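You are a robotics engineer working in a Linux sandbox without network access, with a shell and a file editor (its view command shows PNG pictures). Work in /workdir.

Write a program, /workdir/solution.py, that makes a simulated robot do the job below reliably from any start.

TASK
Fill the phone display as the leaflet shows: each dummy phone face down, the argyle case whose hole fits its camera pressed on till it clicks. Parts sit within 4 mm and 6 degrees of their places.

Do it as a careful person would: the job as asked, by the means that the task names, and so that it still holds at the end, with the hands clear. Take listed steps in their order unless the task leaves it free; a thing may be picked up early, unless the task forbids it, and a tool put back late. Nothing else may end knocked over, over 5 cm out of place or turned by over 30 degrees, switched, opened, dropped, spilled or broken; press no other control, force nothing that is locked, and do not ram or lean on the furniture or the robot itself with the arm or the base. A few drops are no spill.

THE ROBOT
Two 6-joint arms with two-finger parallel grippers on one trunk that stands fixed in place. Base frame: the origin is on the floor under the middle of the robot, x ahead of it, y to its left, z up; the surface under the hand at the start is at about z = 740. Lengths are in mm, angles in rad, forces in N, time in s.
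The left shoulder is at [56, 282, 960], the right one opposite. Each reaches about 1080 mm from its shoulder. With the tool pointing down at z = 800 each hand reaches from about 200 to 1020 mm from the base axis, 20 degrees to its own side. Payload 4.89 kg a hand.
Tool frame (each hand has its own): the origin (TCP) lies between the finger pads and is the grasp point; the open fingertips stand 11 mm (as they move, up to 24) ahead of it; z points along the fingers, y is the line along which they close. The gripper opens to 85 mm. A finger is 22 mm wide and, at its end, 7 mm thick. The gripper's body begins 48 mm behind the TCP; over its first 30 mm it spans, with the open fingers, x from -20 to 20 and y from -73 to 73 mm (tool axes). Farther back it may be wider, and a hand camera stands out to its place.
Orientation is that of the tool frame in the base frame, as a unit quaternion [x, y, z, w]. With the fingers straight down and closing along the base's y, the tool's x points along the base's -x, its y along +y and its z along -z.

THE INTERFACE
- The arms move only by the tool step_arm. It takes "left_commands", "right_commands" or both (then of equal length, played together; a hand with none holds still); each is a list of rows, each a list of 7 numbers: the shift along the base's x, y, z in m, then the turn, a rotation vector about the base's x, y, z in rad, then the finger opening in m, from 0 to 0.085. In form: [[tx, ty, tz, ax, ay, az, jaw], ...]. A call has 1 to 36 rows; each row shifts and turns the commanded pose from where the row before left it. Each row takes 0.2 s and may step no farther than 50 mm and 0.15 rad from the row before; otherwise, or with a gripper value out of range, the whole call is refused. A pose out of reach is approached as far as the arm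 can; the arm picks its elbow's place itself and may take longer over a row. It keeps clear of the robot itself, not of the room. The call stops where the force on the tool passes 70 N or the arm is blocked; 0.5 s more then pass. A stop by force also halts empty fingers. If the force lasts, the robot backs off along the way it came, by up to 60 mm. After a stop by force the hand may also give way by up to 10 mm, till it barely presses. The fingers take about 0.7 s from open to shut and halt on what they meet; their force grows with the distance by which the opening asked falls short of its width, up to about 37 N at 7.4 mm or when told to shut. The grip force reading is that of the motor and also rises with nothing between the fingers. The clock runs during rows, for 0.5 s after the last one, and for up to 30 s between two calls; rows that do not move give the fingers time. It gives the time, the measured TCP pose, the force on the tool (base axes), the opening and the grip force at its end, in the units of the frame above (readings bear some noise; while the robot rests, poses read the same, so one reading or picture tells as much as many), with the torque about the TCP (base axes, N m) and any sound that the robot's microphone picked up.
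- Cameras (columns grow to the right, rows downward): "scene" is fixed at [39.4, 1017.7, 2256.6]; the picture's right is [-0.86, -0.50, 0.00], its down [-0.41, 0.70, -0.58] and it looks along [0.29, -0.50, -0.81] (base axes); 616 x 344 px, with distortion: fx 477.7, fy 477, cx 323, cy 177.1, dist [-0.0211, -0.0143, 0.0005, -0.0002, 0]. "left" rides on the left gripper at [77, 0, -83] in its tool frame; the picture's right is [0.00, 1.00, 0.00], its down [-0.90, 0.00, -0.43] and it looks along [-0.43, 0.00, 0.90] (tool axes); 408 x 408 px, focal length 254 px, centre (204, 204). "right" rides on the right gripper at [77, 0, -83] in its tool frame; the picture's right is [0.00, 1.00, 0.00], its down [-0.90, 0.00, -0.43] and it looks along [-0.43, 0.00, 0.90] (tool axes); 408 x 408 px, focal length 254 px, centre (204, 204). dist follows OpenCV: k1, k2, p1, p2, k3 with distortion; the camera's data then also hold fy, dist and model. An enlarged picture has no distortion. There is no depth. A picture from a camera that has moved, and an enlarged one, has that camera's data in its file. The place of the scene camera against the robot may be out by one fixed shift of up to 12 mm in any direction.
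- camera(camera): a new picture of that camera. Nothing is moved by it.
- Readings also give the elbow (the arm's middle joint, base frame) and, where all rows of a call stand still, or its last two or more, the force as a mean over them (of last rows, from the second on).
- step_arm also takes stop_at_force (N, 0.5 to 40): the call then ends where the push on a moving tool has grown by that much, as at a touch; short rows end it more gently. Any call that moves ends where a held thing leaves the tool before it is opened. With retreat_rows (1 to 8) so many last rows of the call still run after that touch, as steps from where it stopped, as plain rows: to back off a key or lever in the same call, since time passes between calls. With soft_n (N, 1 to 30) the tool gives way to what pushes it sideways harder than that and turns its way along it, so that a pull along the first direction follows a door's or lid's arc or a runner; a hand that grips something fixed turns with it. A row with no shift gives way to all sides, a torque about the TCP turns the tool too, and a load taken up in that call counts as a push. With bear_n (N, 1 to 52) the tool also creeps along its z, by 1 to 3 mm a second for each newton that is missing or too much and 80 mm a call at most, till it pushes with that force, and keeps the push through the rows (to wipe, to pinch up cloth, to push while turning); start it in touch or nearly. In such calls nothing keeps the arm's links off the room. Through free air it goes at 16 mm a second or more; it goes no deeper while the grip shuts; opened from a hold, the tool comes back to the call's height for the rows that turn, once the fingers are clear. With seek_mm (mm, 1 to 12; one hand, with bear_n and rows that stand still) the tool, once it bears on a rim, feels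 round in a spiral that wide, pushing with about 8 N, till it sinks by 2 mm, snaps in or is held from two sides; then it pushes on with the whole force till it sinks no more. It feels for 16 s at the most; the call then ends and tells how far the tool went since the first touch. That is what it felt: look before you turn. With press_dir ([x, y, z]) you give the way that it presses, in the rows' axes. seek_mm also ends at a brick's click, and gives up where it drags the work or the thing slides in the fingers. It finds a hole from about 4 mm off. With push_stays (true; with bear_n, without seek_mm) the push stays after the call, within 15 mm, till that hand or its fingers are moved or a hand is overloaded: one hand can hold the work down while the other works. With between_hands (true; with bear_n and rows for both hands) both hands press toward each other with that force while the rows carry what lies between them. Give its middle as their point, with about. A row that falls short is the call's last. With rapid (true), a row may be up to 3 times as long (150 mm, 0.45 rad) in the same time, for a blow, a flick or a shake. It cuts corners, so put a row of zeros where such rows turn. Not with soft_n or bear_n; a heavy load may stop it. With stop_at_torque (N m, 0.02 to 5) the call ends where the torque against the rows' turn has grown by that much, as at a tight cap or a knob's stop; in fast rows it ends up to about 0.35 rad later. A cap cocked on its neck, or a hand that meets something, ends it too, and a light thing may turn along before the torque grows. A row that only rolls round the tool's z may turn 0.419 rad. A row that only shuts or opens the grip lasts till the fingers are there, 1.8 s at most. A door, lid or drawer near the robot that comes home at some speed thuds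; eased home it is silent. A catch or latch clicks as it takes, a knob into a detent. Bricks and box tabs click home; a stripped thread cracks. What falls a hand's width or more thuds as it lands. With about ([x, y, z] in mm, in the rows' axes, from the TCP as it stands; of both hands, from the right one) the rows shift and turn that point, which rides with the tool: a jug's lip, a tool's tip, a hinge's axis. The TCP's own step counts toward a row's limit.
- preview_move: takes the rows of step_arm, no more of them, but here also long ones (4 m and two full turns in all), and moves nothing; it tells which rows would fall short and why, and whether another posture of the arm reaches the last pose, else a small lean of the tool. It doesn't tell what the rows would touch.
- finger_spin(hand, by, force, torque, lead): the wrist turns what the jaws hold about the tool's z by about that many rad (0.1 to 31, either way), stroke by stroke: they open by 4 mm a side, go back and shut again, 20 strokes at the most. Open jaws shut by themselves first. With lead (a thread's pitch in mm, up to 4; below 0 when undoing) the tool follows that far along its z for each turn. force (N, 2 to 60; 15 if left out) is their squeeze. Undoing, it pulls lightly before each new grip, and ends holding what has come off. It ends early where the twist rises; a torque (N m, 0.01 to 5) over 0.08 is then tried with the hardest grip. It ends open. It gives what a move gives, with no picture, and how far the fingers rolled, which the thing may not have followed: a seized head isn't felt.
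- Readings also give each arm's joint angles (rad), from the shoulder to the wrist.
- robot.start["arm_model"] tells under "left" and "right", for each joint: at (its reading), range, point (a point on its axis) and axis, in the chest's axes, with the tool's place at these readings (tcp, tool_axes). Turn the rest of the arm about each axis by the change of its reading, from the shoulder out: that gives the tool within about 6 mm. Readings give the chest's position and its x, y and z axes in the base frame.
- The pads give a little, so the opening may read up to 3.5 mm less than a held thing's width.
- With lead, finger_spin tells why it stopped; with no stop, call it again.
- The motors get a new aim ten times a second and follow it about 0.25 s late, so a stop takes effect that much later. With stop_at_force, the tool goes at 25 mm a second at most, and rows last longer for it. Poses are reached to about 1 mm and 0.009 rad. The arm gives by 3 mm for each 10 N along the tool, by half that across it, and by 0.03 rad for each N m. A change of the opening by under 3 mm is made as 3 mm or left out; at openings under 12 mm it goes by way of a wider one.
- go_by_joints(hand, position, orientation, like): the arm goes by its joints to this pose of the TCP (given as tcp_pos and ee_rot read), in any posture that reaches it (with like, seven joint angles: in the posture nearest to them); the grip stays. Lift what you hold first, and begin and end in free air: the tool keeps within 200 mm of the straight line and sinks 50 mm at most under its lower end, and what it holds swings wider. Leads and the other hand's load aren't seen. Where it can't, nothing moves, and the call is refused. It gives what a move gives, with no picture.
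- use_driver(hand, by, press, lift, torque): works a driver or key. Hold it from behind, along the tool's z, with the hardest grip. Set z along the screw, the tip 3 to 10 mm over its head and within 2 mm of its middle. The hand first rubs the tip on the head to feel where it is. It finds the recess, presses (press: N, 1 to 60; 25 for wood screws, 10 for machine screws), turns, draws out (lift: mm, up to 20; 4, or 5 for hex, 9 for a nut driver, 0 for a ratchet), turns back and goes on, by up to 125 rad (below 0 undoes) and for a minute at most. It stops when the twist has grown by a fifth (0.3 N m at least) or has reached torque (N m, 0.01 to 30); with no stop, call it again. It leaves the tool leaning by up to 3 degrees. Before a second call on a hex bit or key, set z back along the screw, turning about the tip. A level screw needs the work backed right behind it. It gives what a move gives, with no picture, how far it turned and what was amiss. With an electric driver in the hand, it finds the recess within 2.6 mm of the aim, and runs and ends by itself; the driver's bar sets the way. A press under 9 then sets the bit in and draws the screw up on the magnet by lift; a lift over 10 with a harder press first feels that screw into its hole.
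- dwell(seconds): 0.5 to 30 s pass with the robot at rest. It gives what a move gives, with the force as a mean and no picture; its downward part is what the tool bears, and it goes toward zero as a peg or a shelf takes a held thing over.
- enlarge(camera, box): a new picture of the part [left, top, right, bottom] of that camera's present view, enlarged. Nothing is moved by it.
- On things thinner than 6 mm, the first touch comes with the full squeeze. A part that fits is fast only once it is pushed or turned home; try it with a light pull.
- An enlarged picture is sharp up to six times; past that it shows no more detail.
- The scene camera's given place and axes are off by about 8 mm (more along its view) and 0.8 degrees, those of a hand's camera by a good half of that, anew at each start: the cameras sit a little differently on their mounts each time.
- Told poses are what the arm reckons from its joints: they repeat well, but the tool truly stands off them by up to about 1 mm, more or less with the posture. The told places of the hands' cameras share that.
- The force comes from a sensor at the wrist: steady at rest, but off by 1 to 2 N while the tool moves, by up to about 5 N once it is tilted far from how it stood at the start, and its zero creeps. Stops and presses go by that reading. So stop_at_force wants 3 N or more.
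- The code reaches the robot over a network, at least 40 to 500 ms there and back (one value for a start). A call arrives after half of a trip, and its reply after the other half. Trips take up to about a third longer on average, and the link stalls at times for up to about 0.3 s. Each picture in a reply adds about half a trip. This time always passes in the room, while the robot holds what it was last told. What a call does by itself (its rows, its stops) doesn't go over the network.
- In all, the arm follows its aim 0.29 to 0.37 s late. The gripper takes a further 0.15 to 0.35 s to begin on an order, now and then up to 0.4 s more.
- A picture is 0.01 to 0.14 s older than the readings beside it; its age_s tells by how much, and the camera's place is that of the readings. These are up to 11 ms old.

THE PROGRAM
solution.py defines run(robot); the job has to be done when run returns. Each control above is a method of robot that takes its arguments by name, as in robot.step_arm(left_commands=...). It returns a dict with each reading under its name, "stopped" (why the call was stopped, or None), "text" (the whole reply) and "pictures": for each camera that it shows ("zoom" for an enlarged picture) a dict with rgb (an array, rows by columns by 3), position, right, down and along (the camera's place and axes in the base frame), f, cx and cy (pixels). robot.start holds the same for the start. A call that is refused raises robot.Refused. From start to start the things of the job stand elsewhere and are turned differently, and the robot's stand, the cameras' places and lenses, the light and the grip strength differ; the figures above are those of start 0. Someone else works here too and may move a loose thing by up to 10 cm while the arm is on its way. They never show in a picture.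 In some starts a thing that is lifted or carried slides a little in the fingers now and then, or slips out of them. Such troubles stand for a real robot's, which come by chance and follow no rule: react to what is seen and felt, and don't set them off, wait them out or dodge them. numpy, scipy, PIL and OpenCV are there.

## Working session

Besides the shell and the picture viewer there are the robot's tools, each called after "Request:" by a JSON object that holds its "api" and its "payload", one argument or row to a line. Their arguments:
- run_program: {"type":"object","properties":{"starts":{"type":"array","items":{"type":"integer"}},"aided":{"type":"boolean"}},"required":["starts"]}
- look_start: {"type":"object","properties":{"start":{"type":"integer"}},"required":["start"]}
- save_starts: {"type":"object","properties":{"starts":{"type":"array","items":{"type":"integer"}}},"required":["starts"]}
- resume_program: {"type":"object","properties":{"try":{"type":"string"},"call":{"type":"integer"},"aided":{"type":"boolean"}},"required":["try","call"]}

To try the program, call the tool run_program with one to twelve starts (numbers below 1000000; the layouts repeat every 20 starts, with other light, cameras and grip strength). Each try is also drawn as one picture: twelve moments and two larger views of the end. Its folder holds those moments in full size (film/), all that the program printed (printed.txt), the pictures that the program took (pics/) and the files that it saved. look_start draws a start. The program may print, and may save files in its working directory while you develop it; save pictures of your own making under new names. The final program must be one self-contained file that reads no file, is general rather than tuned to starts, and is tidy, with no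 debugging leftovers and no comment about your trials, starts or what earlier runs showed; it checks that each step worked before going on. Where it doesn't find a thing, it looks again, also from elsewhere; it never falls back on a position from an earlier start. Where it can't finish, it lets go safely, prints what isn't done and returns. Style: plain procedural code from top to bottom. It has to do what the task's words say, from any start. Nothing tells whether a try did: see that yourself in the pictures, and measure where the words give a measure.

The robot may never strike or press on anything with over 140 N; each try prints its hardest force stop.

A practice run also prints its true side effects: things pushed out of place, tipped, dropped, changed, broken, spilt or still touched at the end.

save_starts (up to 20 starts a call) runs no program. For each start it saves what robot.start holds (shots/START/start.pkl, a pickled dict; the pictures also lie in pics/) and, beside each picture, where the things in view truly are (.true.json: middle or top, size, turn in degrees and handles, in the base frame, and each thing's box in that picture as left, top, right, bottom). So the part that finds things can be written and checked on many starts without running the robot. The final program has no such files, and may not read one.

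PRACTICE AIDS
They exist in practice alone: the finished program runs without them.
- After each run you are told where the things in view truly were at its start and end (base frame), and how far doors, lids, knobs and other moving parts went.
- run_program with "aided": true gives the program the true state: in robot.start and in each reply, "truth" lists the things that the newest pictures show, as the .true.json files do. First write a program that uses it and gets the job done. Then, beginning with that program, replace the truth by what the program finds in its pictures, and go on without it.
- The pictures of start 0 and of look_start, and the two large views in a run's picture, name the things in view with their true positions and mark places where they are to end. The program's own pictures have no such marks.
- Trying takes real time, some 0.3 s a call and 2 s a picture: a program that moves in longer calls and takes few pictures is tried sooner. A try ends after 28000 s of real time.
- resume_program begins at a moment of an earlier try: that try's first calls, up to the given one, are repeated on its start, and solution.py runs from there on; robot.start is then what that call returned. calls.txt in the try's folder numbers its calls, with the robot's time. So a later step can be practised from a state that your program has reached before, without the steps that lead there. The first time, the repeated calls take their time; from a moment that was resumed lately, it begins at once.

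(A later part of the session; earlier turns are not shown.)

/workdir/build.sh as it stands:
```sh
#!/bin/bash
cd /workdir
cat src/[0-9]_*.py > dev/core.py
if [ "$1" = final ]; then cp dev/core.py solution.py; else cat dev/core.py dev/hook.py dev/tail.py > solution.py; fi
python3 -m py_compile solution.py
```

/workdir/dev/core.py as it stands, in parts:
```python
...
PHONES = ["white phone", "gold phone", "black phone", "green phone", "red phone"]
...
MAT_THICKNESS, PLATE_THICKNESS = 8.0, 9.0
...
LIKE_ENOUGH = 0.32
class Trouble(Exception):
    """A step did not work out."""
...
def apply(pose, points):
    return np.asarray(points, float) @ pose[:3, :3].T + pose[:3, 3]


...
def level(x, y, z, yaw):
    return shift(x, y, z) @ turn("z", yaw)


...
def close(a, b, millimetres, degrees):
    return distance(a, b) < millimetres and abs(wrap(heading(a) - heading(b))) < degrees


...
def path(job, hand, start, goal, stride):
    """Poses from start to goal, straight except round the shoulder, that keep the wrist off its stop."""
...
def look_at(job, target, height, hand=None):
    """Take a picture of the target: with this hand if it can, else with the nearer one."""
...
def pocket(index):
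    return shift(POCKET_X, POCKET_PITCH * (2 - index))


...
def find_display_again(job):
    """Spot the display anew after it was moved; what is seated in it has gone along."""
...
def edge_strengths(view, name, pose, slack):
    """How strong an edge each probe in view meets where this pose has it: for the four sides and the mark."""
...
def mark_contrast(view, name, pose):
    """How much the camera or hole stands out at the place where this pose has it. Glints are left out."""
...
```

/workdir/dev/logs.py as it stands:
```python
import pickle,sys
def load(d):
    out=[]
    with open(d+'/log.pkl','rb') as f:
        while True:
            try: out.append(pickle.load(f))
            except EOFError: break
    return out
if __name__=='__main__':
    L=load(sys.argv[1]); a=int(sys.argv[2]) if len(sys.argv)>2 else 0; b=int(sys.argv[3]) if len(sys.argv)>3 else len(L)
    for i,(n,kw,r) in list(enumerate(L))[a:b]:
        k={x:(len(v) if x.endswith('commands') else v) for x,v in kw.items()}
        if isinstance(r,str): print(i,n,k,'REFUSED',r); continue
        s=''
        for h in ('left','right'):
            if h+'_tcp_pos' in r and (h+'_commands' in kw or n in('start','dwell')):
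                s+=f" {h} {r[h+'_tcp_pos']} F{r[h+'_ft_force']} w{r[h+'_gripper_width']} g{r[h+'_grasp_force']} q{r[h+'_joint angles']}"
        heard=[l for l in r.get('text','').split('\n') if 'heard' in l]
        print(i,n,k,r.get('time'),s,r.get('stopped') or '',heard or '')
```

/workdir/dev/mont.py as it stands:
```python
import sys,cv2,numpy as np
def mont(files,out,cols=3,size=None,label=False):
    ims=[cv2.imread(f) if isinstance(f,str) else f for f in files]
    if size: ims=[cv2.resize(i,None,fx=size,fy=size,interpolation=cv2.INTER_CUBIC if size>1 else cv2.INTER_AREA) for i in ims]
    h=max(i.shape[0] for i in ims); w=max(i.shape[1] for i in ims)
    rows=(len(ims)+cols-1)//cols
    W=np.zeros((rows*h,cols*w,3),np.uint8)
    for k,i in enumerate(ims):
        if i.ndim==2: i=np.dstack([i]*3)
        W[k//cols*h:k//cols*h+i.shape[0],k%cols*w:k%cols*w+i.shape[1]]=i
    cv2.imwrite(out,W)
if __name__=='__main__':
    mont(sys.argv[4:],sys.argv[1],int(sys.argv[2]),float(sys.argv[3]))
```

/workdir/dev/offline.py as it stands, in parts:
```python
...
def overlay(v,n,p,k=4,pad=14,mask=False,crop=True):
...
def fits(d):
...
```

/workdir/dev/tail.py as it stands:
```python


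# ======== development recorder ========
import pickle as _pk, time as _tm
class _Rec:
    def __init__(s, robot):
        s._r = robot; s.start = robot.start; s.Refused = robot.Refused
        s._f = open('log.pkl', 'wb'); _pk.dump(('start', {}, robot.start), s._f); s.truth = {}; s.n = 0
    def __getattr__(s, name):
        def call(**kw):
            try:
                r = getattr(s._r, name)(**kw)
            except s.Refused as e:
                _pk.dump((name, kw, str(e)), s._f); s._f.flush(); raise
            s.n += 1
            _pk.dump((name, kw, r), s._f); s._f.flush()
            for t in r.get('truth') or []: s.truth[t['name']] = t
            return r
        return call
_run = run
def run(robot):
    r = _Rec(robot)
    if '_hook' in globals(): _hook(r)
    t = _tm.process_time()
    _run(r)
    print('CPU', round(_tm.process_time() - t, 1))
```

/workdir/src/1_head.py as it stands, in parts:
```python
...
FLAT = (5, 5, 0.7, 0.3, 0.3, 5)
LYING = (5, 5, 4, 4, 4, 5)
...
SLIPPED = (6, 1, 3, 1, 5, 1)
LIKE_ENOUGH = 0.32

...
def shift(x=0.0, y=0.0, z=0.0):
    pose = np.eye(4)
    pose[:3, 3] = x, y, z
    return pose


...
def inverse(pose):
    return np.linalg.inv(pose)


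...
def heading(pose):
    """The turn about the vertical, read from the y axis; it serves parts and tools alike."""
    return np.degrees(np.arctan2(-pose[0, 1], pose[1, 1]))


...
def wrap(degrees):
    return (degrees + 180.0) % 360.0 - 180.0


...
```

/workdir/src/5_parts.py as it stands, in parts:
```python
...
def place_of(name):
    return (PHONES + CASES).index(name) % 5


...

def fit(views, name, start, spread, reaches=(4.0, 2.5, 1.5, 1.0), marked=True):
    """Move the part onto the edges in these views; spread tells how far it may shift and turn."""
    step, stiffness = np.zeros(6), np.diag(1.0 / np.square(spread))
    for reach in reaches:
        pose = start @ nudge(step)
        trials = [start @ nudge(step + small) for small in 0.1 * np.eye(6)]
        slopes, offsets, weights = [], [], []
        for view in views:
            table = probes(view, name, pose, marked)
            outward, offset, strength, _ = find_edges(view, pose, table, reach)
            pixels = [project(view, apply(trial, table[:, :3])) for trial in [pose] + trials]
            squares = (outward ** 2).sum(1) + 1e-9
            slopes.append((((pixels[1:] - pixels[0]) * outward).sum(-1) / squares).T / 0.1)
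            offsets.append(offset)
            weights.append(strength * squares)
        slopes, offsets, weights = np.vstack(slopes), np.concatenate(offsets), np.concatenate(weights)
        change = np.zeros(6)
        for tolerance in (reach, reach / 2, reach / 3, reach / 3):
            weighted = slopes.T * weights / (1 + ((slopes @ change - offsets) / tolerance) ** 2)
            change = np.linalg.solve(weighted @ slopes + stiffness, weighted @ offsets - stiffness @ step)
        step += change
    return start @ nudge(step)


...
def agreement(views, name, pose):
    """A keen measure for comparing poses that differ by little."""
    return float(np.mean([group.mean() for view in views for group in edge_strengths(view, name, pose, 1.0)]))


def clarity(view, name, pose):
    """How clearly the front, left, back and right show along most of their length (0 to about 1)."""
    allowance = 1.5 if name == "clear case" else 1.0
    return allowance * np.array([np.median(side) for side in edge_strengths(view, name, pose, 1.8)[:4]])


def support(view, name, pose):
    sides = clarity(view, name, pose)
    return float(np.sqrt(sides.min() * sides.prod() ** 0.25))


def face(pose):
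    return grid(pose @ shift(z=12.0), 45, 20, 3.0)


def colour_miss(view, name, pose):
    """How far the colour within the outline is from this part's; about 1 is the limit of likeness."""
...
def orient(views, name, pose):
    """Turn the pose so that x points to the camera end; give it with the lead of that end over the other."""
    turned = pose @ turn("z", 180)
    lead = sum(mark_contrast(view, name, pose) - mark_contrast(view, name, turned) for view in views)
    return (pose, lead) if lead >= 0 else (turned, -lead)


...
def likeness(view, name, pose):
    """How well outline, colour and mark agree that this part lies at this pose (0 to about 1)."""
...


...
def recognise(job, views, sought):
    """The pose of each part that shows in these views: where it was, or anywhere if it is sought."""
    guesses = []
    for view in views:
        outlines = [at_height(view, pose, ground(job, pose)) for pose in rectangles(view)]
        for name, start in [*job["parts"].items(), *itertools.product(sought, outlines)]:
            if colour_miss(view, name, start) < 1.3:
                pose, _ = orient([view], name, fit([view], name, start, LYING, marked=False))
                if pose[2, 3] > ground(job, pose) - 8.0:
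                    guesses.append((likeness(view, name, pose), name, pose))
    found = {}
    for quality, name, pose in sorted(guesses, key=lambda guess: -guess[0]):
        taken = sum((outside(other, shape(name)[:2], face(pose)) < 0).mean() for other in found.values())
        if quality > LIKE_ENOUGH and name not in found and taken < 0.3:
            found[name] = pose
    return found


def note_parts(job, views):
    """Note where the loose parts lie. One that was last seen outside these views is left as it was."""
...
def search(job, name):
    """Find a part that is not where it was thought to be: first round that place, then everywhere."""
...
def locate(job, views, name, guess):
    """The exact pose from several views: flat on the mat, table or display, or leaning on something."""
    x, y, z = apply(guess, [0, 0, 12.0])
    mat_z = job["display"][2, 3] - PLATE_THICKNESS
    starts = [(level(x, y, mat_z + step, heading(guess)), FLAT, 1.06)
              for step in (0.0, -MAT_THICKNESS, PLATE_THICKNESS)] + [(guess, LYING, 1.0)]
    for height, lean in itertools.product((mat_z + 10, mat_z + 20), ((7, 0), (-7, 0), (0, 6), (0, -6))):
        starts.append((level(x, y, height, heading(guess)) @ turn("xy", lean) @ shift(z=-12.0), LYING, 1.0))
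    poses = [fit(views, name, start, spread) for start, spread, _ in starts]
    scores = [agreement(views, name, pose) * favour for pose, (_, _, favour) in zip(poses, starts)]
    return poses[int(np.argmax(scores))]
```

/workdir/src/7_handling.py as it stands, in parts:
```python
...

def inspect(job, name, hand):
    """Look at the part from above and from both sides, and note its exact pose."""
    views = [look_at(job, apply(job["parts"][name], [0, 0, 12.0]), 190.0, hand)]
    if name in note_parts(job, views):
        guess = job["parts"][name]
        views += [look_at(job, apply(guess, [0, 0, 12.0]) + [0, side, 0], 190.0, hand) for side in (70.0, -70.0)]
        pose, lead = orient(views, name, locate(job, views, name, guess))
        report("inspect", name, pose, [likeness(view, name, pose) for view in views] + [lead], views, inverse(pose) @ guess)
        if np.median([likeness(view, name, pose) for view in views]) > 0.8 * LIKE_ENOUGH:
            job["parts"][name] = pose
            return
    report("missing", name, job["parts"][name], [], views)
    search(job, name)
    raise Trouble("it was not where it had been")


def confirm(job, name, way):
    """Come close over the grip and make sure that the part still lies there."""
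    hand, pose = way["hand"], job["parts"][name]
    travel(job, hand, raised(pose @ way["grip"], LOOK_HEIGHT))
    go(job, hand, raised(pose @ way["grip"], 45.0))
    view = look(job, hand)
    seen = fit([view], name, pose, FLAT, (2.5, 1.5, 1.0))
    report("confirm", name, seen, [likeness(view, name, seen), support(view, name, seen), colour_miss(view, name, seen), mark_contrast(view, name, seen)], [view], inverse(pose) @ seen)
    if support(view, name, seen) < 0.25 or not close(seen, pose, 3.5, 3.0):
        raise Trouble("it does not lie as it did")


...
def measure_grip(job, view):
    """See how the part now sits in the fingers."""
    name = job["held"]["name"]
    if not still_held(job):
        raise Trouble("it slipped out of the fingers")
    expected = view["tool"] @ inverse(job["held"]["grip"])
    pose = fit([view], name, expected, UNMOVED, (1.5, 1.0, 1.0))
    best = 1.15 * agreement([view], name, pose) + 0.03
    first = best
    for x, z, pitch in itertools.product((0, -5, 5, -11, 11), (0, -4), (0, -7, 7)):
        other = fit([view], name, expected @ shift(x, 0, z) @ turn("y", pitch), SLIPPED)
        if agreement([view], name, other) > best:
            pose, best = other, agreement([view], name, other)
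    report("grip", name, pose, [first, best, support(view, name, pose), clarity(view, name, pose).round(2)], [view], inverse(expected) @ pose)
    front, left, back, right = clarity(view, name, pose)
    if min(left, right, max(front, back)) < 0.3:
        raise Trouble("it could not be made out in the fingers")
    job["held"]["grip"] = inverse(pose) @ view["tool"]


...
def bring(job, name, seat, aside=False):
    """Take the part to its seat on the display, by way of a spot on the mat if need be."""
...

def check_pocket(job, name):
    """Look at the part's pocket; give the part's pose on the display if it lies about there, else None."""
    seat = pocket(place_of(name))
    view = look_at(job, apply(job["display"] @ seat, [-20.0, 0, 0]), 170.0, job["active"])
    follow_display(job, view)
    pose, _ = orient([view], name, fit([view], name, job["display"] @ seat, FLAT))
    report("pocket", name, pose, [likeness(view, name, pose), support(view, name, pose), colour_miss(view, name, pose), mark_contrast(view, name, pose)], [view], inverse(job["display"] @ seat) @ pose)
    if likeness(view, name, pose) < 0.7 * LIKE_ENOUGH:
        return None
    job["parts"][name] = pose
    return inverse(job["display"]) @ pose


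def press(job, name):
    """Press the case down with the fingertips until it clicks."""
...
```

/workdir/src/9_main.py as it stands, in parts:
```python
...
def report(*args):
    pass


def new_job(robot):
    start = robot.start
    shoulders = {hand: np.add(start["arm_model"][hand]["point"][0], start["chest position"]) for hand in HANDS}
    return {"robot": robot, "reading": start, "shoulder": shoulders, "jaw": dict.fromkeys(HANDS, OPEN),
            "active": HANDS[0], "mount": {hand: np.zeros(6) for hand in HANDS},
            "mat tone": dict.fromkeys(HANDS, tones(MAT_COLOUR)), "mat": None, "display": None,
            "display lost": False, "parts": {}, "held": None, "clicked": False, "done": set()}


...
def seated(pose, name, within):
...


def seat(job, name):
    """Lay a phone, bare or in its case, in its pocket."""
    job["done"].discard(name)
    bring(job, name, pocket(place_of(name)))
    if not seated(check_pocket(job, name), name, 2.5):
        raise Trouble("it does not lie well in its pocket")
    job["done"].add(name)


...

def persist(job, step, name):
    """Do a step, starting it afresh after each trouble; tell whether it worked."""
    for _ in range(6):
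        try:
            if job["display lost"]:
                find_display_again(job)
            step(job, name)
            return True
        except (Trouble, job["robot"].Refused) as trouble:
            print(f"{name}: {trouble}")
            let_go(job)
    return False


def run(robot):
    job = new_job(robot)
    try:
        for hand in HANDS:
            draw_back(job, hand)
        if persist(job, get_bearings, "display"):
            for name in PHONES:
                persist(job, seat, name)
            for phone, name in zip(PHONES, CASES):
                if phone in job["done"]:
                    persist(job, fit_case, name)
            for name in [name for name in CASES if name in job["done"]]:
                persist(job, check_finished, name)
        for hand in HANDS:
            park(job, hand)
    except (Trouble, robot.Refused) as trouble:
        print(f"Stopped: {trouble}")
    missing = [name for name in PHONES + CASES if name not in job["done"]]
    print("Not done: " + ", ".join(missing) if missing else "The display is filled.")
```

View /tmp/m.png

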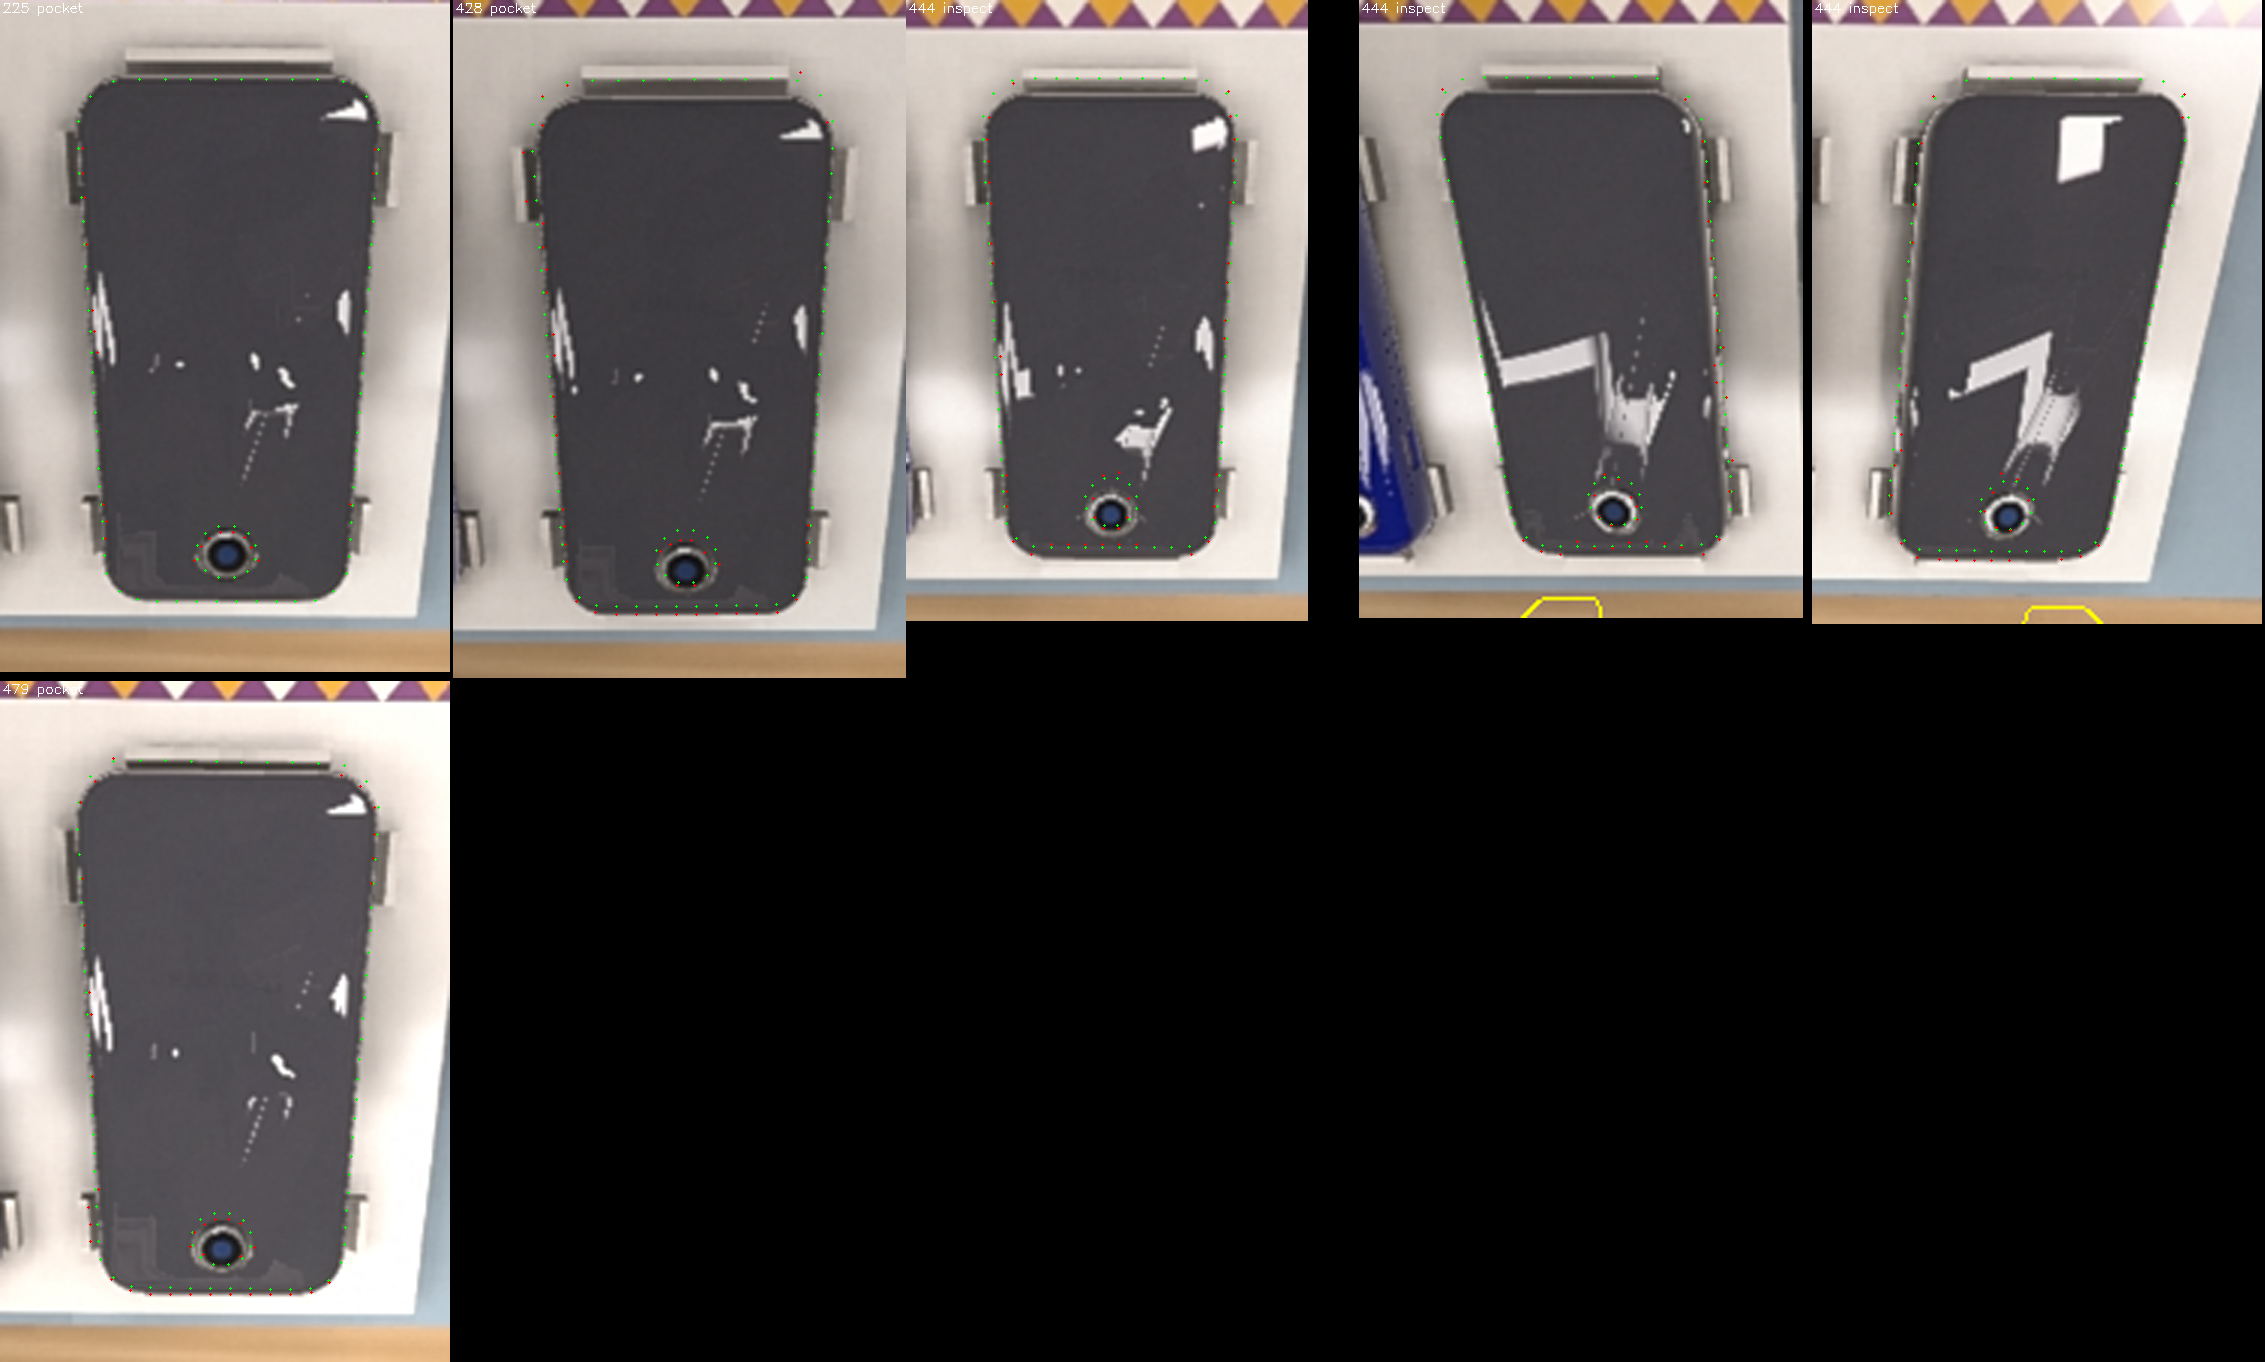

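```bash
cd /workdir && cat > dev/ed.py <<'E'
def sub(p,pairs):
    s=open(p).read()
    for a,b in pairs:
        assert s.count(a)==1,(p,a,s.count(a))
        s=s.replace(a,b)
    open(p,'w').write(s)
def between(p,a,b,new):
    s=open(p).read(); i=s.index(a); j=s.index(b,i) if b else len(s)
    open(p,'w').write(s[:i]+new+s[j:])
E
python3 - <<'E'
import sys; sys.path.insert(0,'dev')
from ed import *
sub('src/5_parts.py',[('''def clarity(''','''def refine(views, name, start, spread):
    """The best of several fits from round this pose, lest an edge close by mislead one of them."""
    poses = [fit(views, name, start @ shift(x, y), spread, NARROW)
             for x, y in ((0, 0), (2.5, 0), (-2.5, 0), (0, 2.5), (0, -2.5))]
    return max(poses + [fit(views, name, start, spread)], key=lambda pose: agreement(views, name, pose))


def clarity('''),
("reaches=(4.0, 2.5, 1.5, 1.0), marked","reaches=WIDE, marked"),
('''        for name, start in [*job["parts"].items(), *itertools.product(sought, outlines)]:
            if colour_miss(view, name, start) < 1.3:
                pose, _ = orient([view], name, fit([view], name, start, LYING, marked=False))
''','''        starts = [(name, pose, reaches) for name, pose in job["parts"].items() for reaches in (NARROW, WIDE)]
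        for name, start, reaches in starts + list(itertools.product(sought, outlines, [WIDE])):
            if colour_miss(view, name, start) < 1.3:
                pose, _ = orient([view], name, fit([view], name, start, LYING, reaches, marked=False))
'''),
('''    return poses[int(np.argmax(scores))]''','''    best = int(np.argmax(scores))
    return refine(views, name, poses[best], starts[best][1])'''),
])
sub('src/1_head.py',[("LIKE_ENOUGH =","# How far from the model its edges are looked for, round by round.\nWIDE, NARROW = (4.0, 2.5, 1.5, 1.0), (1.5, 1.0, 1.0)\nLIKE_ENOUGH =")])
sub('src/7_handling.py',[("UNMOVED, (1.5, 1.0, 1.0))","UNMOVED, NARROW)"),
('fit([view], name, job["display"] @ seat, FLAT))','refine([view], name, job["display"] @ seat, FLAT))')])
E
./build.sh; cat > /tmp/t8.py <<'E'
import sys,glob; sys.path.insert(0,'dev')
import offline as O, core as C, numpy as np
E={}
for d in sorted(glob.glob('runs/01[67]_*')):
  for r in O.fits(d):
    if r['kind']=='pocket':
        seat=r['pose']@C.inverse(r['rel']); v=r['views']; n=r['name']; t=r['truth']
        a=r['pose']; b=C.refine(v,n,seat,C.FLAT)
        ea,eb=[np.r_[p[:2,3]-t['centre'][:2],C.wrap(C.heading(p)-t['yaw']-90)] for p in (a,b)]
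        E.setdefault(n,[]).append(np.r_[ea,eb,C.likeness(v[0],n,b)])
        if abs(ea-eb).max()>.8: print(d,r['n'],n,ea.round(1),eb.round(1),round(C.likeness(v[0],n,b),2))
for n,e in E.items(): e=np.array(e); print(n,len(e),e.mean(0).round(1)[:6],e.std(0).round(1)[:6],e[:,6].min().round(2))
E
python3 /tmp/t8.py
```

```text
runs/017_start3 428 grey case [-2.8 -0.5  0.3] [ 0.5 -0.3  0.2] 0.6
runs/017_start3 479 grey case [-2.2 -0.5 -0.5] [-0.1 -0.5 -0.2] 0.62
runs/017_start3 518 clear case [-1.2  0.4  0.7] [-0.2  0.4  0.4] 0.75
white phone 11 [-0.1 -0.1 -0.3 -0.1 -0.1 -0.3] [0.4 0.4 0.3 0.4 0.4 0.3] 0.46
gold phone 8 [-0.   0.  -0.2 -0.1  0.  -0.2] [0.4 0.6 0.4 0.4 0.6 0.4] 0.59
black phone 9 [-0.1 -0.2 -0.2 -0.1 -0.2 -0.2] [0.6 0.8 0.2 0.6 0.8 0.2] 0.61
green phone 8 [-0.2  0.1 -0.2 -0.2  0.1 -0.3] [0.4 0.6 0.4 0.4 0.7 0.4] 0.67
red phone 8 [ 0.1  0.  -0.1  0.1  0.  -0.1] [0.5 0.2 0.2 0.5 0.2 0.2] 0.78
grey case 8 [-0.6 -0.1 -0.   0.2 -0.1  0. ] [1.1 0.3 0.4 0.2 0.2 0.2] 0.52
blue case 7 [ 0.4 -0.  -0.3  0.5 -0.  -0.3] [0.4 0.4 0.3 0.5 0.4 0.3] 0.0
pink case 7 [ 0.3  0.1 -0.2  0.3  0.1 -0.2] [0.5 0.7 0.3 0.5 0.7 0.3] 0.61
purple case 7 [ 0.1 -0.2 -0.3  0.1 -0.1 -0.3] [0.4 0.2 0.2 0.4 0.2 0.2] 0.61
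clear case 7 [-0.2  0.1  0.2 -0.1  0.2  0. ] [0.7 0.3 0.3 0.6 0.3 0.2] 0.75
```

```bash
cd /workdir && grep -h "pocket  blue" runs/01[67]_*/printed.txt | cut -c1-200; cat > /tmp/t9.py <<'E'
import sys,glob; sys.path.insert(0,'dev')
import offline as O, core as C, numpy as np
for d in sorted(glob.glob('runs/01[67]_*')):
  for r in O.fits(d):
    if r['kind']=='pocket' and r['name']=='blue case':
        seat=r['pose']@C.inverse(r['rel']); v=r['views']; n=r['name']; b=C.refine(v,n,seat,C.FLAT)
        print(d,r['n'],C.clarity(v[0],n,b).round(2),C.colour_miss(v[0],n,b),C.mark_contrast(v[0],n,b),C.mark_contrast(v[0],n,r['pose']))
E
python3 /tmp/t9.py
```

```text
#328 pocket  blue case    (578.8 200.6 757.8) h-0.7 s0.0 err(-0.2 -0.4 -0.7) dh-0.7 T0 rel(-0.3 1.0 -0.2 0.0 -0.0 -0.4) 0.64 0.79 0.54 3.52
#292 pocket  blue case    (479.6 201.5 758.1) h0.2 s0.0 err(0.6 0.5 -0.4) dh0.2 T0 rel(-0.9 0.7 0.1 0.0 -0.0 0.0) 0.61 0.79 0.71 3.72
#426 pocket  blue case    (480.9 200.7 757.8) h-0.6 s0.0 err(0.9 -0.3 0.3) dh-0.6 T0 rel(0.3 0.7 -0.9 0.0 -0.0 -0.2) 0.67 0.84 0.65 3.51
#292 pocket  blue case    (880.7 200.6 756.3) h-0.1 s0.0 err(0.6 -0.4 -2.2) dh-0.1 T0 rel(0.9 0.9 -0.7 -0.0 -0.0 0.1) 0.73 0.87 0.57 3.43
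#509 pocket  blue case    (881.0 200.4 755.5) h-0.0 s0.1 err(0.0 0.4 -2.0) dh-0.0 T0 rel(1.3 0.8 -1.5 0.0 0.1 0.1) 0.73 0.86 0.56 3.41
#309 pocket  blue case    (479.8 149.6 757.1) h-0.6 s0.0 err(0.8 -0.4 -1.4) dh-0.6 T0 rel(-0.1 0.4 -0.2 0.0 -0.0 -0.1) 0.72 0.86 0.58 3.74
#465 pocket  blue case    (480.0 150.2 757.5) h-0.3 s0.0 err(0.0 0.2 -0.0) dh-0.3 T0 rel(-0.0 0.2 -0.7 0.0 -0.0 -0.1) 0.69 0.83 0.58 3.88
runs/016_start9 328 [0.84 0.82 0.85 0.81] 0.5385177213749991 3.5164505399792603 3.5164505399792603
runs/017_start1 292 [0.83 0.87 0.   0.88] 0.7237295440613591 3.7165805545743424 3.719402555197288
runs/017_start1 426 [0.84 0.84 0.87 0.83] 0.6472807273722383 3.5069364548828874 3.5069364548828874
runs/017_start3 292 [0.87 0.86 0.91 0.86] 0.5725198658390525 3.426901510103482 3.427354496792561
runs/017_start3 509 [0.86 0.85 0.91 0.86] 0.5601779371761177 3.4053203731810884 3.4053203731810884
runs/017_start5 309 [0.86 0.85 0.88 0.86] 0.5759481734027212 3.737299867060437 3.737299867060437
runs/017_start5 465 [0.8  0.88 0.89 0.87] 0.5757757741034955 3.8750305359719666 3.8750305359719666
```

```bash
cd /workdir && cat > /tmp/t9.py <<'E'
import sys,glob; sys.path.insert(0,'dev')
import offline as O, core as C, numpy as np
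from mont import mont
for r in O.fits('runs/017_start1'):
    if r['n']==292:
        seat=r['pose']@C.inverse(r['rel']); v=r['views']; n=r['name']; b=C.refine(v,n,seat,C.FLAT)
        for p in (r['pose'],b): print(p[:3,3].round(2),[g.round(2) for g in C.edge_strengths(v[0],n,p,1.8)[2:3]],C.agreement(v,n,p))
        mont([O.overlay(v[0],n,p,4) for p in (r['pose'],b)],'/tmp/m.png',2)
E
python3 /tmp/t9.py
```

```text
[479.62 201.52 758.07] [array([0.88, 0.89, 0.77, 0.8 , 0.74, 0.74, 0.7 , 0.7 , 0.75, 0.81, 0.89,
       0.9 ])] 0.6118840051820174
[480.38 201.54 757.69] [array([0.89, 0.77, 0.  , 0.  , 0.  , 0.  , 0.  , 0.  , 0.  , 0.  , 0.81,
       0.87])] 0.6708695772854572
```

View /tmp/m.png

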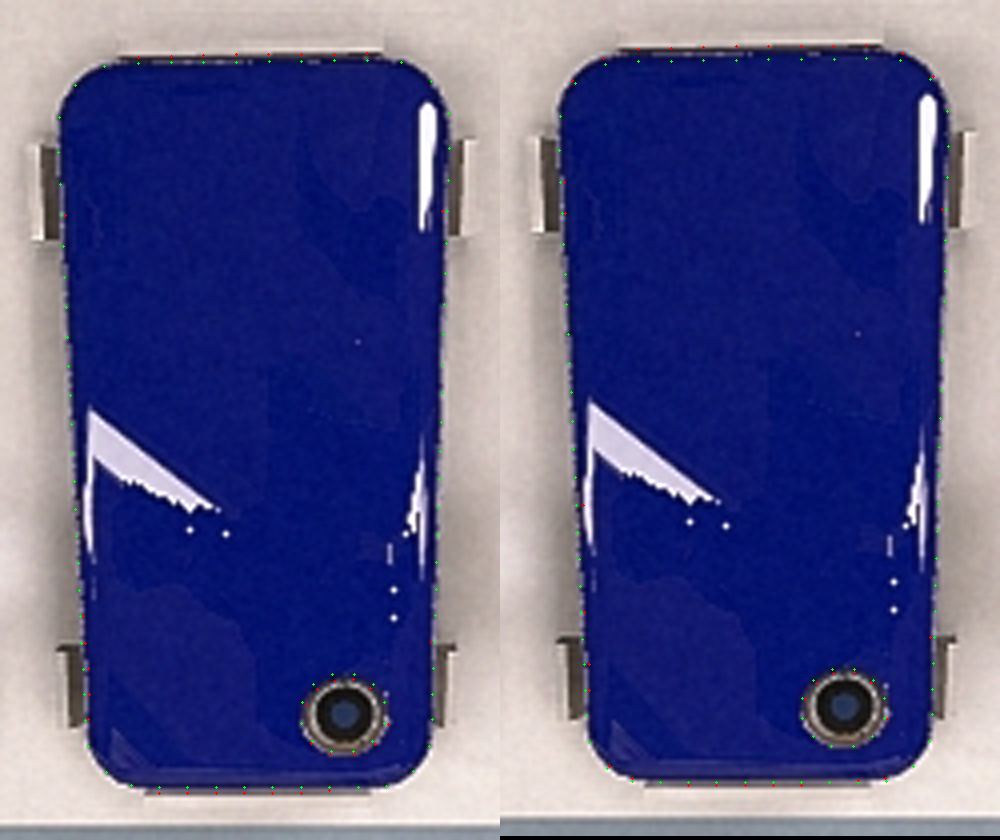

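```bash
cd /workdir && python3 - <<'E'
import sys; sys.path.insert(0,'dev')
from ed import *
sub('src/5_parts.py',[('''def support(view, name, pose):
    sides = clarity(view, name, pose)
    return float(np.sqrt(sides.min() * sides.prod() ** 0.25))
''','''def support(view, name, pose):
    sides = clarity(view, name, pose)
    return float(np.sqrt(sides.min() * sides.prod() ** 0.25))


def outlined(view, name, pose):
    """Whether at least three sides show where a part is expected."""
    return np.sort(clarity(view, name, pose))[1] > 0.3
'''),
('''    mat_z = job["display"][2, 3] - PLATE_THICKNESS
''','''    mat_z = job["mat"][2, 3]
'''),
('''for step in (0.0, -MAT_THICKNESS, PLATE_THICKNESS)] + [(guess, LYING, 1.0)]
    for height, lean in itertools.product((mat_z + 10, mat_z + 20), ((7, 0), (-7, 0), (0, 6), (0, -6))):
        starts.append((level(x, y, height, heading(guess))''','''for step in (0.0, -MAT_THICKNESS, PLATE_THICKNESS)] + [(guess, LYING, 1.0)]
    for height, lean in itertools.product((10, 20, 30), ((8, 0), (-8, 0), (0, 7), (0, -7))):
        starts.append((level(x, y, mat_z + height, heading(guess))'''),
])
between('src/7_handling.py','def inspect(','def confirm(','''def inspect(job, name, hand):
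    """Look at the part from above and from both sides, and note its exact pose."""
    for height in (190.0, 215.0, 170.0):
        views = [look_at(job, apply(job["parts"][name], [0, 0, 12.0]), height, hand)]
        note_parts(job, views)
        guess = job["parts"][name]
        views += [look_at(job, apply(guess, [0, 0, 12.0]) + [0, side, 0], height, hand) for side in (70.0, -70.0)]
        pose, lead = orient(views, name, locate(job, views, name, guess))
        report("inspect", name, pose, [likeness(view, name, pose) for view in views] + [lead], views, inverse(pose) @ guess)
        if np.median([likeness(view, name, pose) for view in views]) > 0.8 * LIKE_ENOUGH:
            job["parts"][name] = pose
            return
        search(job, name)
    raise Trouble("it could not be made out")


''')
sub('src/7_handling.py',[("if support(view, name, seen) < 0.25 or","if not outlined(view, name, seen) or"),
('''    front, left, back, right = clarity(view, name, pose)
    if min(left, right, max(front, back)) < 0.3:
''','''    if not outlined(view, name, pose):
'''),
('''    if likeness(view, name, pose) < 0.7 * LIKE_ENOUGH:''','''    if not outlined(view, name, pose) or colour_miss(view, name, pose) > 1.5:'''),
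])
between('src/9_main.py','def seat(job','def persist(','''def seat_phone(job, name):
    job["done"].discard(name)
    bring(job, name, pocket(place_of(name)))
    if not seated(check_pocket(job, name), name, 2.5):
        raise Trouble("it does not lie well in its pocket")
    job["done"].add(name)


def bare_phone(job, name):
    """The pose on the display of this case's phone, with the case out of the way; None if it is in the case."""
    home, phone = pocket(place_of(name)), PHONES[place_of(name)]
    in_the_way = name in job["parts"] and close(job["parts"][name], job["display"] @ home, 50.0, 181.0)
    if in_the_way:
        bring(job, name, home, aside=True)
    pose = check_pocket(job, phone)
    if name in job["joined"] or in_the_way and pose is None:
        job["joined"].add(name)
        job["parts"].pop(phone, None)
        return None
    if not seated(pose, phone, 3.5):
        find_display_again(job)
        pose = check_pocket(job, phone)
    if not seated(pose, phone, 3.5):
        persist(job, seat_phone, phone)
        raise Trouble("its phone had to be seated again")
    return pose


def fit_case(job, name):
    """Lay the case on its phone and press it home."""
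    home, under = pocket(place_of(name)), bare_phone(job, name)
    if under is not None:
        home = level(*(0.7 * under[:2, 3] + 0.3 * home[:2, 3]), 0.0, 0.7 * heading(under))
    job["clicked"] = False
    bring(job, name, home)
    if not seated(check_pocket(job, name), name, 4.5):
        raise Trouble("it does not lie well on its phone")
    press(job, name)
    if not job["clicked"] and name not in job["joined"]:
        raise Trouble("it did not click")
    job["joined"].add(name)
    job["done"].add(name)


def check_finished(job, name):
    """Make sure that the cased phone lies in its pocket; put it back there if two looks say that it does not."""
    if name in job["done"]:
        if seated(check_pocket(job, name), name, 3.0):
            return
        find_display_again(job)
        if seated(check_pocket(job, name, 220.0), name, 3.0):
            return
        job["done"].remove(name)
    fit_case(job, name)


''')
sub('src/9_main.py',[('"done": set()}','"joined": set(), "done": set()}'),("persist(job, seat, name)","persist(job, seat_phone, name)")])
sub('src/7_handling.py',[("def check_pocket(job, name):","def check_pocket(job, name, height=170.0):"),('[-20.0, 0, 0]), 170.0, job["active"])','[-20.0, 0, 0]), height, job["active"])')])
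E
./build.sh
```

```text
(no output)
```

Request:
{"api": "run_program", "payload": {
  "starts": [17,12],
  "aided": true
}}

```text
start 17: the program ran to its end; ended at 833 s after 438 calls; force stops 0; side effects: none; picture: runs/018_start17/film.png
truly, at the start (base frame, mm): white dummy phone middle [703.0, 247.0, 755.0], turned -87.0 degrees; gold dummy phone middle [686.0, 534.0, 755.0], turned 162.0 degrees; black dummy phone middle [703.0, 161.0, 755.0], turned -92.0 degrees; green dummy phone middle [703.0, 419.0, 755.0], turned -93.0 degrees; red dummy phone middle [703.0, 333.0, 755.0], turned -89.0 degrees; small grey argyle case middle [703.0, -103.0, 754.0], turned -87.0 degrees; small blue argyle case middle [655.0, -353.0, 752.0], turned -13.0 degrees; small pink argyle case middle [703.0, 69.0, 754.0], turned -92.0 degrees; small purple argyle case middle [714.0, -200.0, 754.0], turned -75.0 degrees; small clear argyle case middle [703.0, -17.0, 754.0], turned -88.0 degrees; phone work mat middle [795.0, 115.0, 744.0], turned -90.0 degrees; phone display middle [873.0, 115.0, 755.0], turned -90.0 degrees
truly, at the end (base frame, mm): black dummy phone middle [881.0, 114.0, 764.0], turned -90.0 degrees; green dummy phone middle [880.0, 30.0, 764.0], turned -90.0 degrees; red dummy phone middle [880.0, -55.0, 764.0], turned -90.0 degrees; small grey argyle case middle [880.0, 284.0, 764.0], turned -90.0 degrees; small blue argyle case middle [881.0, 199.0, 764.0], turned -90.0 degrees; small pink argyle case middle [881.0, 114.0, 764.0], turned -90.0 degrees; small purple argyle case middle [880.0, 30.0, 764.0], turned -90.0 degrees; small clear argyle case middle [880.0, -55.0, 764.0], turned -90.0 degrees
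7) dh-0.5 T0 rel(0.4 0.4 0.1 -0.0 -0.0 0.6) 0.66 0.76 0.43 1.04
#378 touch   purple case  (887.5 30.2 796.6) h0.3 s9.9 rel(-0.0 -0.2 0.7 -0.0 0.1 -0.4) 
#379 pressed purple case  (888.2 29.5 794.5) h0.2 s8.6 rel(-0.4 -0.9 2.9 -0.3 1.4 -0.2) True
#385 pocket  red phone    (880.4 -55.1 757.6) h0.0 s0.1 err(1.4 -0.1 0.6) dh0.0 T0 rel(-0.1 -0.1 -1.0 -0.0 0.1 -0.1) 0.82 0.84 0.14 3.28
#393 inspect clear case   (703.5 -16.6 748.0) h2.2 s0.1 err(0.5 0.4 0.5) dh0.2 T0 rel(0.4 -1.1 0.0 -1.5 -0.3 -0.3) 0.54 0.52 0.48 0.57
#397 confirm clear case   (703.8 -16.8 748.1) h2.1 s0.0 err(0.8 0.2 0.6) dh0.1 T0 rel(0.3 -0.2 0.0 -0.0 -0.1 -0.1) 0.47 0.60 0.06 0.18
#397 way     clear case   (880.4 -55.1 758.7) h0.0 s0.0 rel(-16.0 0.0 21.7 0.0 180.0 0.0) 4.00 right [26. 26.] True
#403 grip    clear case   (703.9 -16.9 798.2) h3.0 s0.3 err(0.9 0.0 0.7) dh1.0 T0 rel(0.5 0.3 0.3 0.1 -0.4 0.9) 0.56 0.56 0.74 [1.   0.8  0.64 0.97]
#405 grip    clear case   (881.0 -55.0 798.3) h-0.6 s0.4 err(1.0 -0.0 -0.2) dh0.4 T0 rel(0.0 -0.1 0.1 -0.0 -0.2 -0.8) 0.52 0.52 0.49 [0.32 0.88 1.25 0.92]
#405 display display      (873.4 115.0 758.9) h0.1 s0.0 err(0.4 0.0 1.6) dh0.1 T0 
#407 grip    clear case   (880.7 -54.6 778.9) h-0.1 s0.2 err(0.7 0.4 0.4) dh-0.1 T1 rel(0.0 0.3 0.1 0.0 0.1 0.1) 0.64 0.64 0.79 [0.69 0.79 1.27 0.96]
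#407 display display      (873.4 115.1 759.0) h0.1 s0.0 err(0.4 0.1 1.7) dh0.1 T0 
#409 laid    clear case   (880.9 -54.5 758.7) h-0.1 s0.3 rel(0.3 0.4 -0.3 0.2 -0.2 -0.2) True
#414 pocket  clear case   (880.5 -54.9 758.7) h0.5 s0.1 err(0.5 0.1 0.2) dh0.5 T0 rel(-0.3 0.2 -0.1 0.0 0.1 0.4) 0.81 0.89 0.23 0.70
#418 touch   clear case   (869.6 -55.0 795.5) h0.2 s0.3 rel(0.1 0.1 1.4 0.2 0.2 -0.1) 
#419 pressed clear case   (869.9 -54.8 793.1) h0.2 s0.5 rel(-0.2 0.3 3.8 0.1 -0.5 -0.1) True
#425 pocket  grey case    (881.0 284.8 756.5) h0.2 s0.1 err(1.0 0.8 -1.0) dh0.2 T0 rel(0.5 -0.4 -1.4 -0.0 0.1 0.2) 0.65 0.76 0.18 0.32
#427 pocket  blue case    (881.8 200.2 755.9) h-0.0 s0.1 err(0.8 1.2 -1.6) dh-0.0 T0 rel(1.3 -0.4 -1.6 0.0 0.1 0.0) 0.70 0.87 0.64 3.65
#430 pocket  pink case    (881.1 114.9 757.0) h0.1 s0.1 err(0.2 0.9 -0.5) dh0.1 T0 rel(0.5 -0.5 -0.7 -0.0 0.1 0.1) 0.75 0.78 0.13 1.47
#432 pocket  purple case  (881.2 30.7 756.7) h0.4 s0.1 err(1.2 0.7 -0.8) dh0.4 T0 rel(0.5 0.2 -0.8 -0.0 0.1 0.4) 0.71 0.77 0.24 1.03
#436 pocket  clear case   (880.3 -54.7 758.4) h0.6 s0.1 err(0.3 0.2 0.9) dh0.6 T0 rel(-0.2 0.3 -0.3 0.0 0.0 0.5) 0.79 0.96 0.51 0.75
The display is filled.
CPU 72.7

start 12: the program ran to its end; ended at 809 s after 450 calls; force stops 0; side effects: none; picture: runs/018_start12/film.png
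truly, at the start (base frame, mm): white dummy phone middle [353.0, 147.0, 755.0], turned -87.0 degrees; gold dummy phone middle [362.0, 427.0, 755.0], turned 173.0 degrees; black dummy phone middle [353.0, 61.0, 755.0], turned -92.0 degrees; green dummy phone middle [353.0, 319.0, 755.0], turned -93.0 degrees; red dummy phone middle [353.0, 233.0, 755.0], turned -89.0 degrees; small grey argyle case middle [352.0, -232.0, 754.0], turned -176.0 degrees; small blue argyle case middle [357.0, -447.0, 751.0], turned 84.0 degrees; small pink argyle case middle [321.0, -19.0, 754.0], turned 80.0 degrees; small purple argyle case middle [337.0, -336.0, 754.0], turned -88.0 degrees; small clear argyle case middle [353.0, -117.0, 754.0], turned -88.0 degrees; leaflet middle [740.0, 15.0, 873.0], turned -90.0 degrees; phone display middle [523.0, 15.0, 755.0], turned -90.0 degrees; phone work mat middle [445.0, 15.0, 744.0], turned -90.0 degrees; purple t-shirt middle [768.0, -568.0, 784.0], its own corners (two of the hem, then the upper outer ends) [[862.0, -560.0, 743.0], [758.0, -587.0, 742.0], [849.0, -439.0, 752.0], [837.0, -627.0, 741.0]], the middle of its top edge [658.0, -536.0, 744.0], 12% lying open
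truly, at the end (base frame, mm): white dummy phone middle [531.0, 185.0, 764.0], turned -90.0 degrees; gold dummy phone middle [530.0, 100.0, 764.0], turned -90.0 degrees; black dummy phone middle [530.0, 15.0, 764.0], turned -90.0 degrees; green dummy phone middle [530.0, -70.0, 764.0], turned -90.0 degrees; red dummy phone middle [530.0, -155.0, 764.0], turned -90.0 degrees; small grey argyle case middle [531.0, 185.0, 764.0], turned -90.0 degrees; small blue argyle case middle [530.0, 100.0, 764.0], turned -90.0 degrees; small pink argyle case middle [530.0, 15.0, 764.0], turned -90.0 degrees; small purple argyle case middle [530.0, -70.0, 764.0], turned -90.0 degrees; small clear argyle case middle [530.0, -155.0, 764.0], turned -90.0 degrees
(0.1 0.0 0.5 0.0 -0.0 -0.2) 0.60 0.73 0.55 1.15
#395 touch   purple case  (530.1 -70.2 796.0) h0.8 s0.2 rel(-0.0 -0.3 0.5 -0.1 -0.1 -0.3) 
#396 pressed purple case  (530.4 -69.9 794.3) h0.8 s0.3 rel(-0.3 0.0 2.2 0.0 -0.3 -0.3) True
#400 pocket  red phone    (530.3 -155.0 757.9) h0.2 s0.0 err(0.3 0.0 0.9) dh0.2 T0 rel(-0.2 -0.0 -0.8 0.0 0.0 -0.2) 0.83 0.84 0.06 3.20
#408 inspect clear case   (353.0 -117.1 748.5) h2.5 s0.1 err(0.0 -0.1 1.0) dh0.5 T0 rel(-0.2 -0.2 -0.1 0.4 1.0 -0.2) 0.53 0.52 0.56 0.66
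#412 confirm clear case   (353.0 -117.3 749.3) h2.3 s0.0 err(0.0 -0.3 1.8) dh0.3 T0 rel(-0.0 -0.2 0.8 0.0 -0.0 -0.2) 0.51 0.64 0.09 0.21
#412 way     clear case   (530.4 -155.0 758.7) h0.3 s0.0 rel(-0.0 0.0 21.7 0.0 180.0 0.0) 0.00 right [26. 26.] True
#418 grip    clear case   (353.9 -116.4 797.9) h2.5 s0.4 err(-0.0 0.6 0.4) dh0.5 T0 rel(0.4 0.1 -0.2 -0.0 0.1 -0.0) 0.56 0.56 0.85 [0.99 0.81 0.85 0.93]
#420 grip    clear case   (529.9 -155.2 797.9) h-0.4 s0.3 err(-0.2 0.8 1.4) dh-0.4 T0 rel(0.0 -0.1 0.0 -0.1 0.1 -0.4) 0.49 0.49 0.68 [0.57 0.79 1.07 0.92]
#420 display display      (522.1 15.0 758.4) h0.5 s0.0 err(-0.9 -0.0 1.2) dh0.5 T0 
#422 grip    clear case   (530.6 -154.3 778.5) h0.3 s0.2 err(-0.3 0.8 1.0) dh0.3 T0 rel(-0.1 0.3 0.2 -0.1 0.2 -0.0) 0.64 0.64 0.75 [0.63 0.94 1.12 0.99]
#422 display display      (521.9 15.6 758.6) h0.5 s0.0 err(-1.1 0.6 1.3) dh0.5 T0 
#425 laid    clear case   (530.1 -154.3 766.2) h0.3 s0.3 rel(-0.0 0.1 7.6 0.3 0.2 0.0) True
#430 pocket  clear case   (530.6 -155.0 758.6) h0.6 s0.0 err(0.6 -0.0 0.1) dh0.6 T0 rel(-0.0 -0.1 0.1 0.0 -0.0 0.2) 0.85 0.94 0.21 0.61
#435 touch   clear case   (530.9 -154.8 796.2) h0.5 s0.2 rel(-0.3 0.1 0.5 -0.1 0.1 -0.0) 
#436 pressed clear case   (531.1 -154.6 794.2) h0.5 s0.5 rel(-0.5 0.3 2.5 -0.2 -0.5 -0.0) True
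#440 pocket  grey case    (530.9 184.9 758.4) h0.9 s0.0 err(-0.1 -0.1 0.9) dh0.9 T0 rel(0.7 -0.4 -0.3 0.0 0.0 0.4) 0.58 0.67 0.20 0.36
#442 pocket  blue case    (530.1 100.5 758.2) h0.6 s0.0 err(0.1 0.5 0.7) dh0.6 T0 rel(0.5 0.2 -0.5 0.0 -0.0 0.1) 0.66 0.85 0.69 3.72
#444 pocket  pink case    (530.3 14.8 758.5) h0.4 s0.0 err(0.3 -0.2 1.0) dh0.4 T0 rel(-0.0 -0.4 -0.2 0.0 0.0 -0.1) 0.66 0.73 0.36 1.62
#446 pocket  purple case  (531.0 -69.7 758.4) h0.3 s0.0 err(1.0 0.3 0.9) dh0.3 T0 rel(0.6 0.1 -0.2 0.0 0.0 -0.2) 0.61 0.73 0.52 1.21
#448 pocket  clear case   (530.9 -154.7 758.5) h0.7 s0.0 err(0.9 0.3 1.0) dh0.7 T0 rel(0.5 0.1 -0.0 0.0 0.0 0.2) 0.89 0.97 0.16 0.67
The display is filled.
CPU 74.3
```

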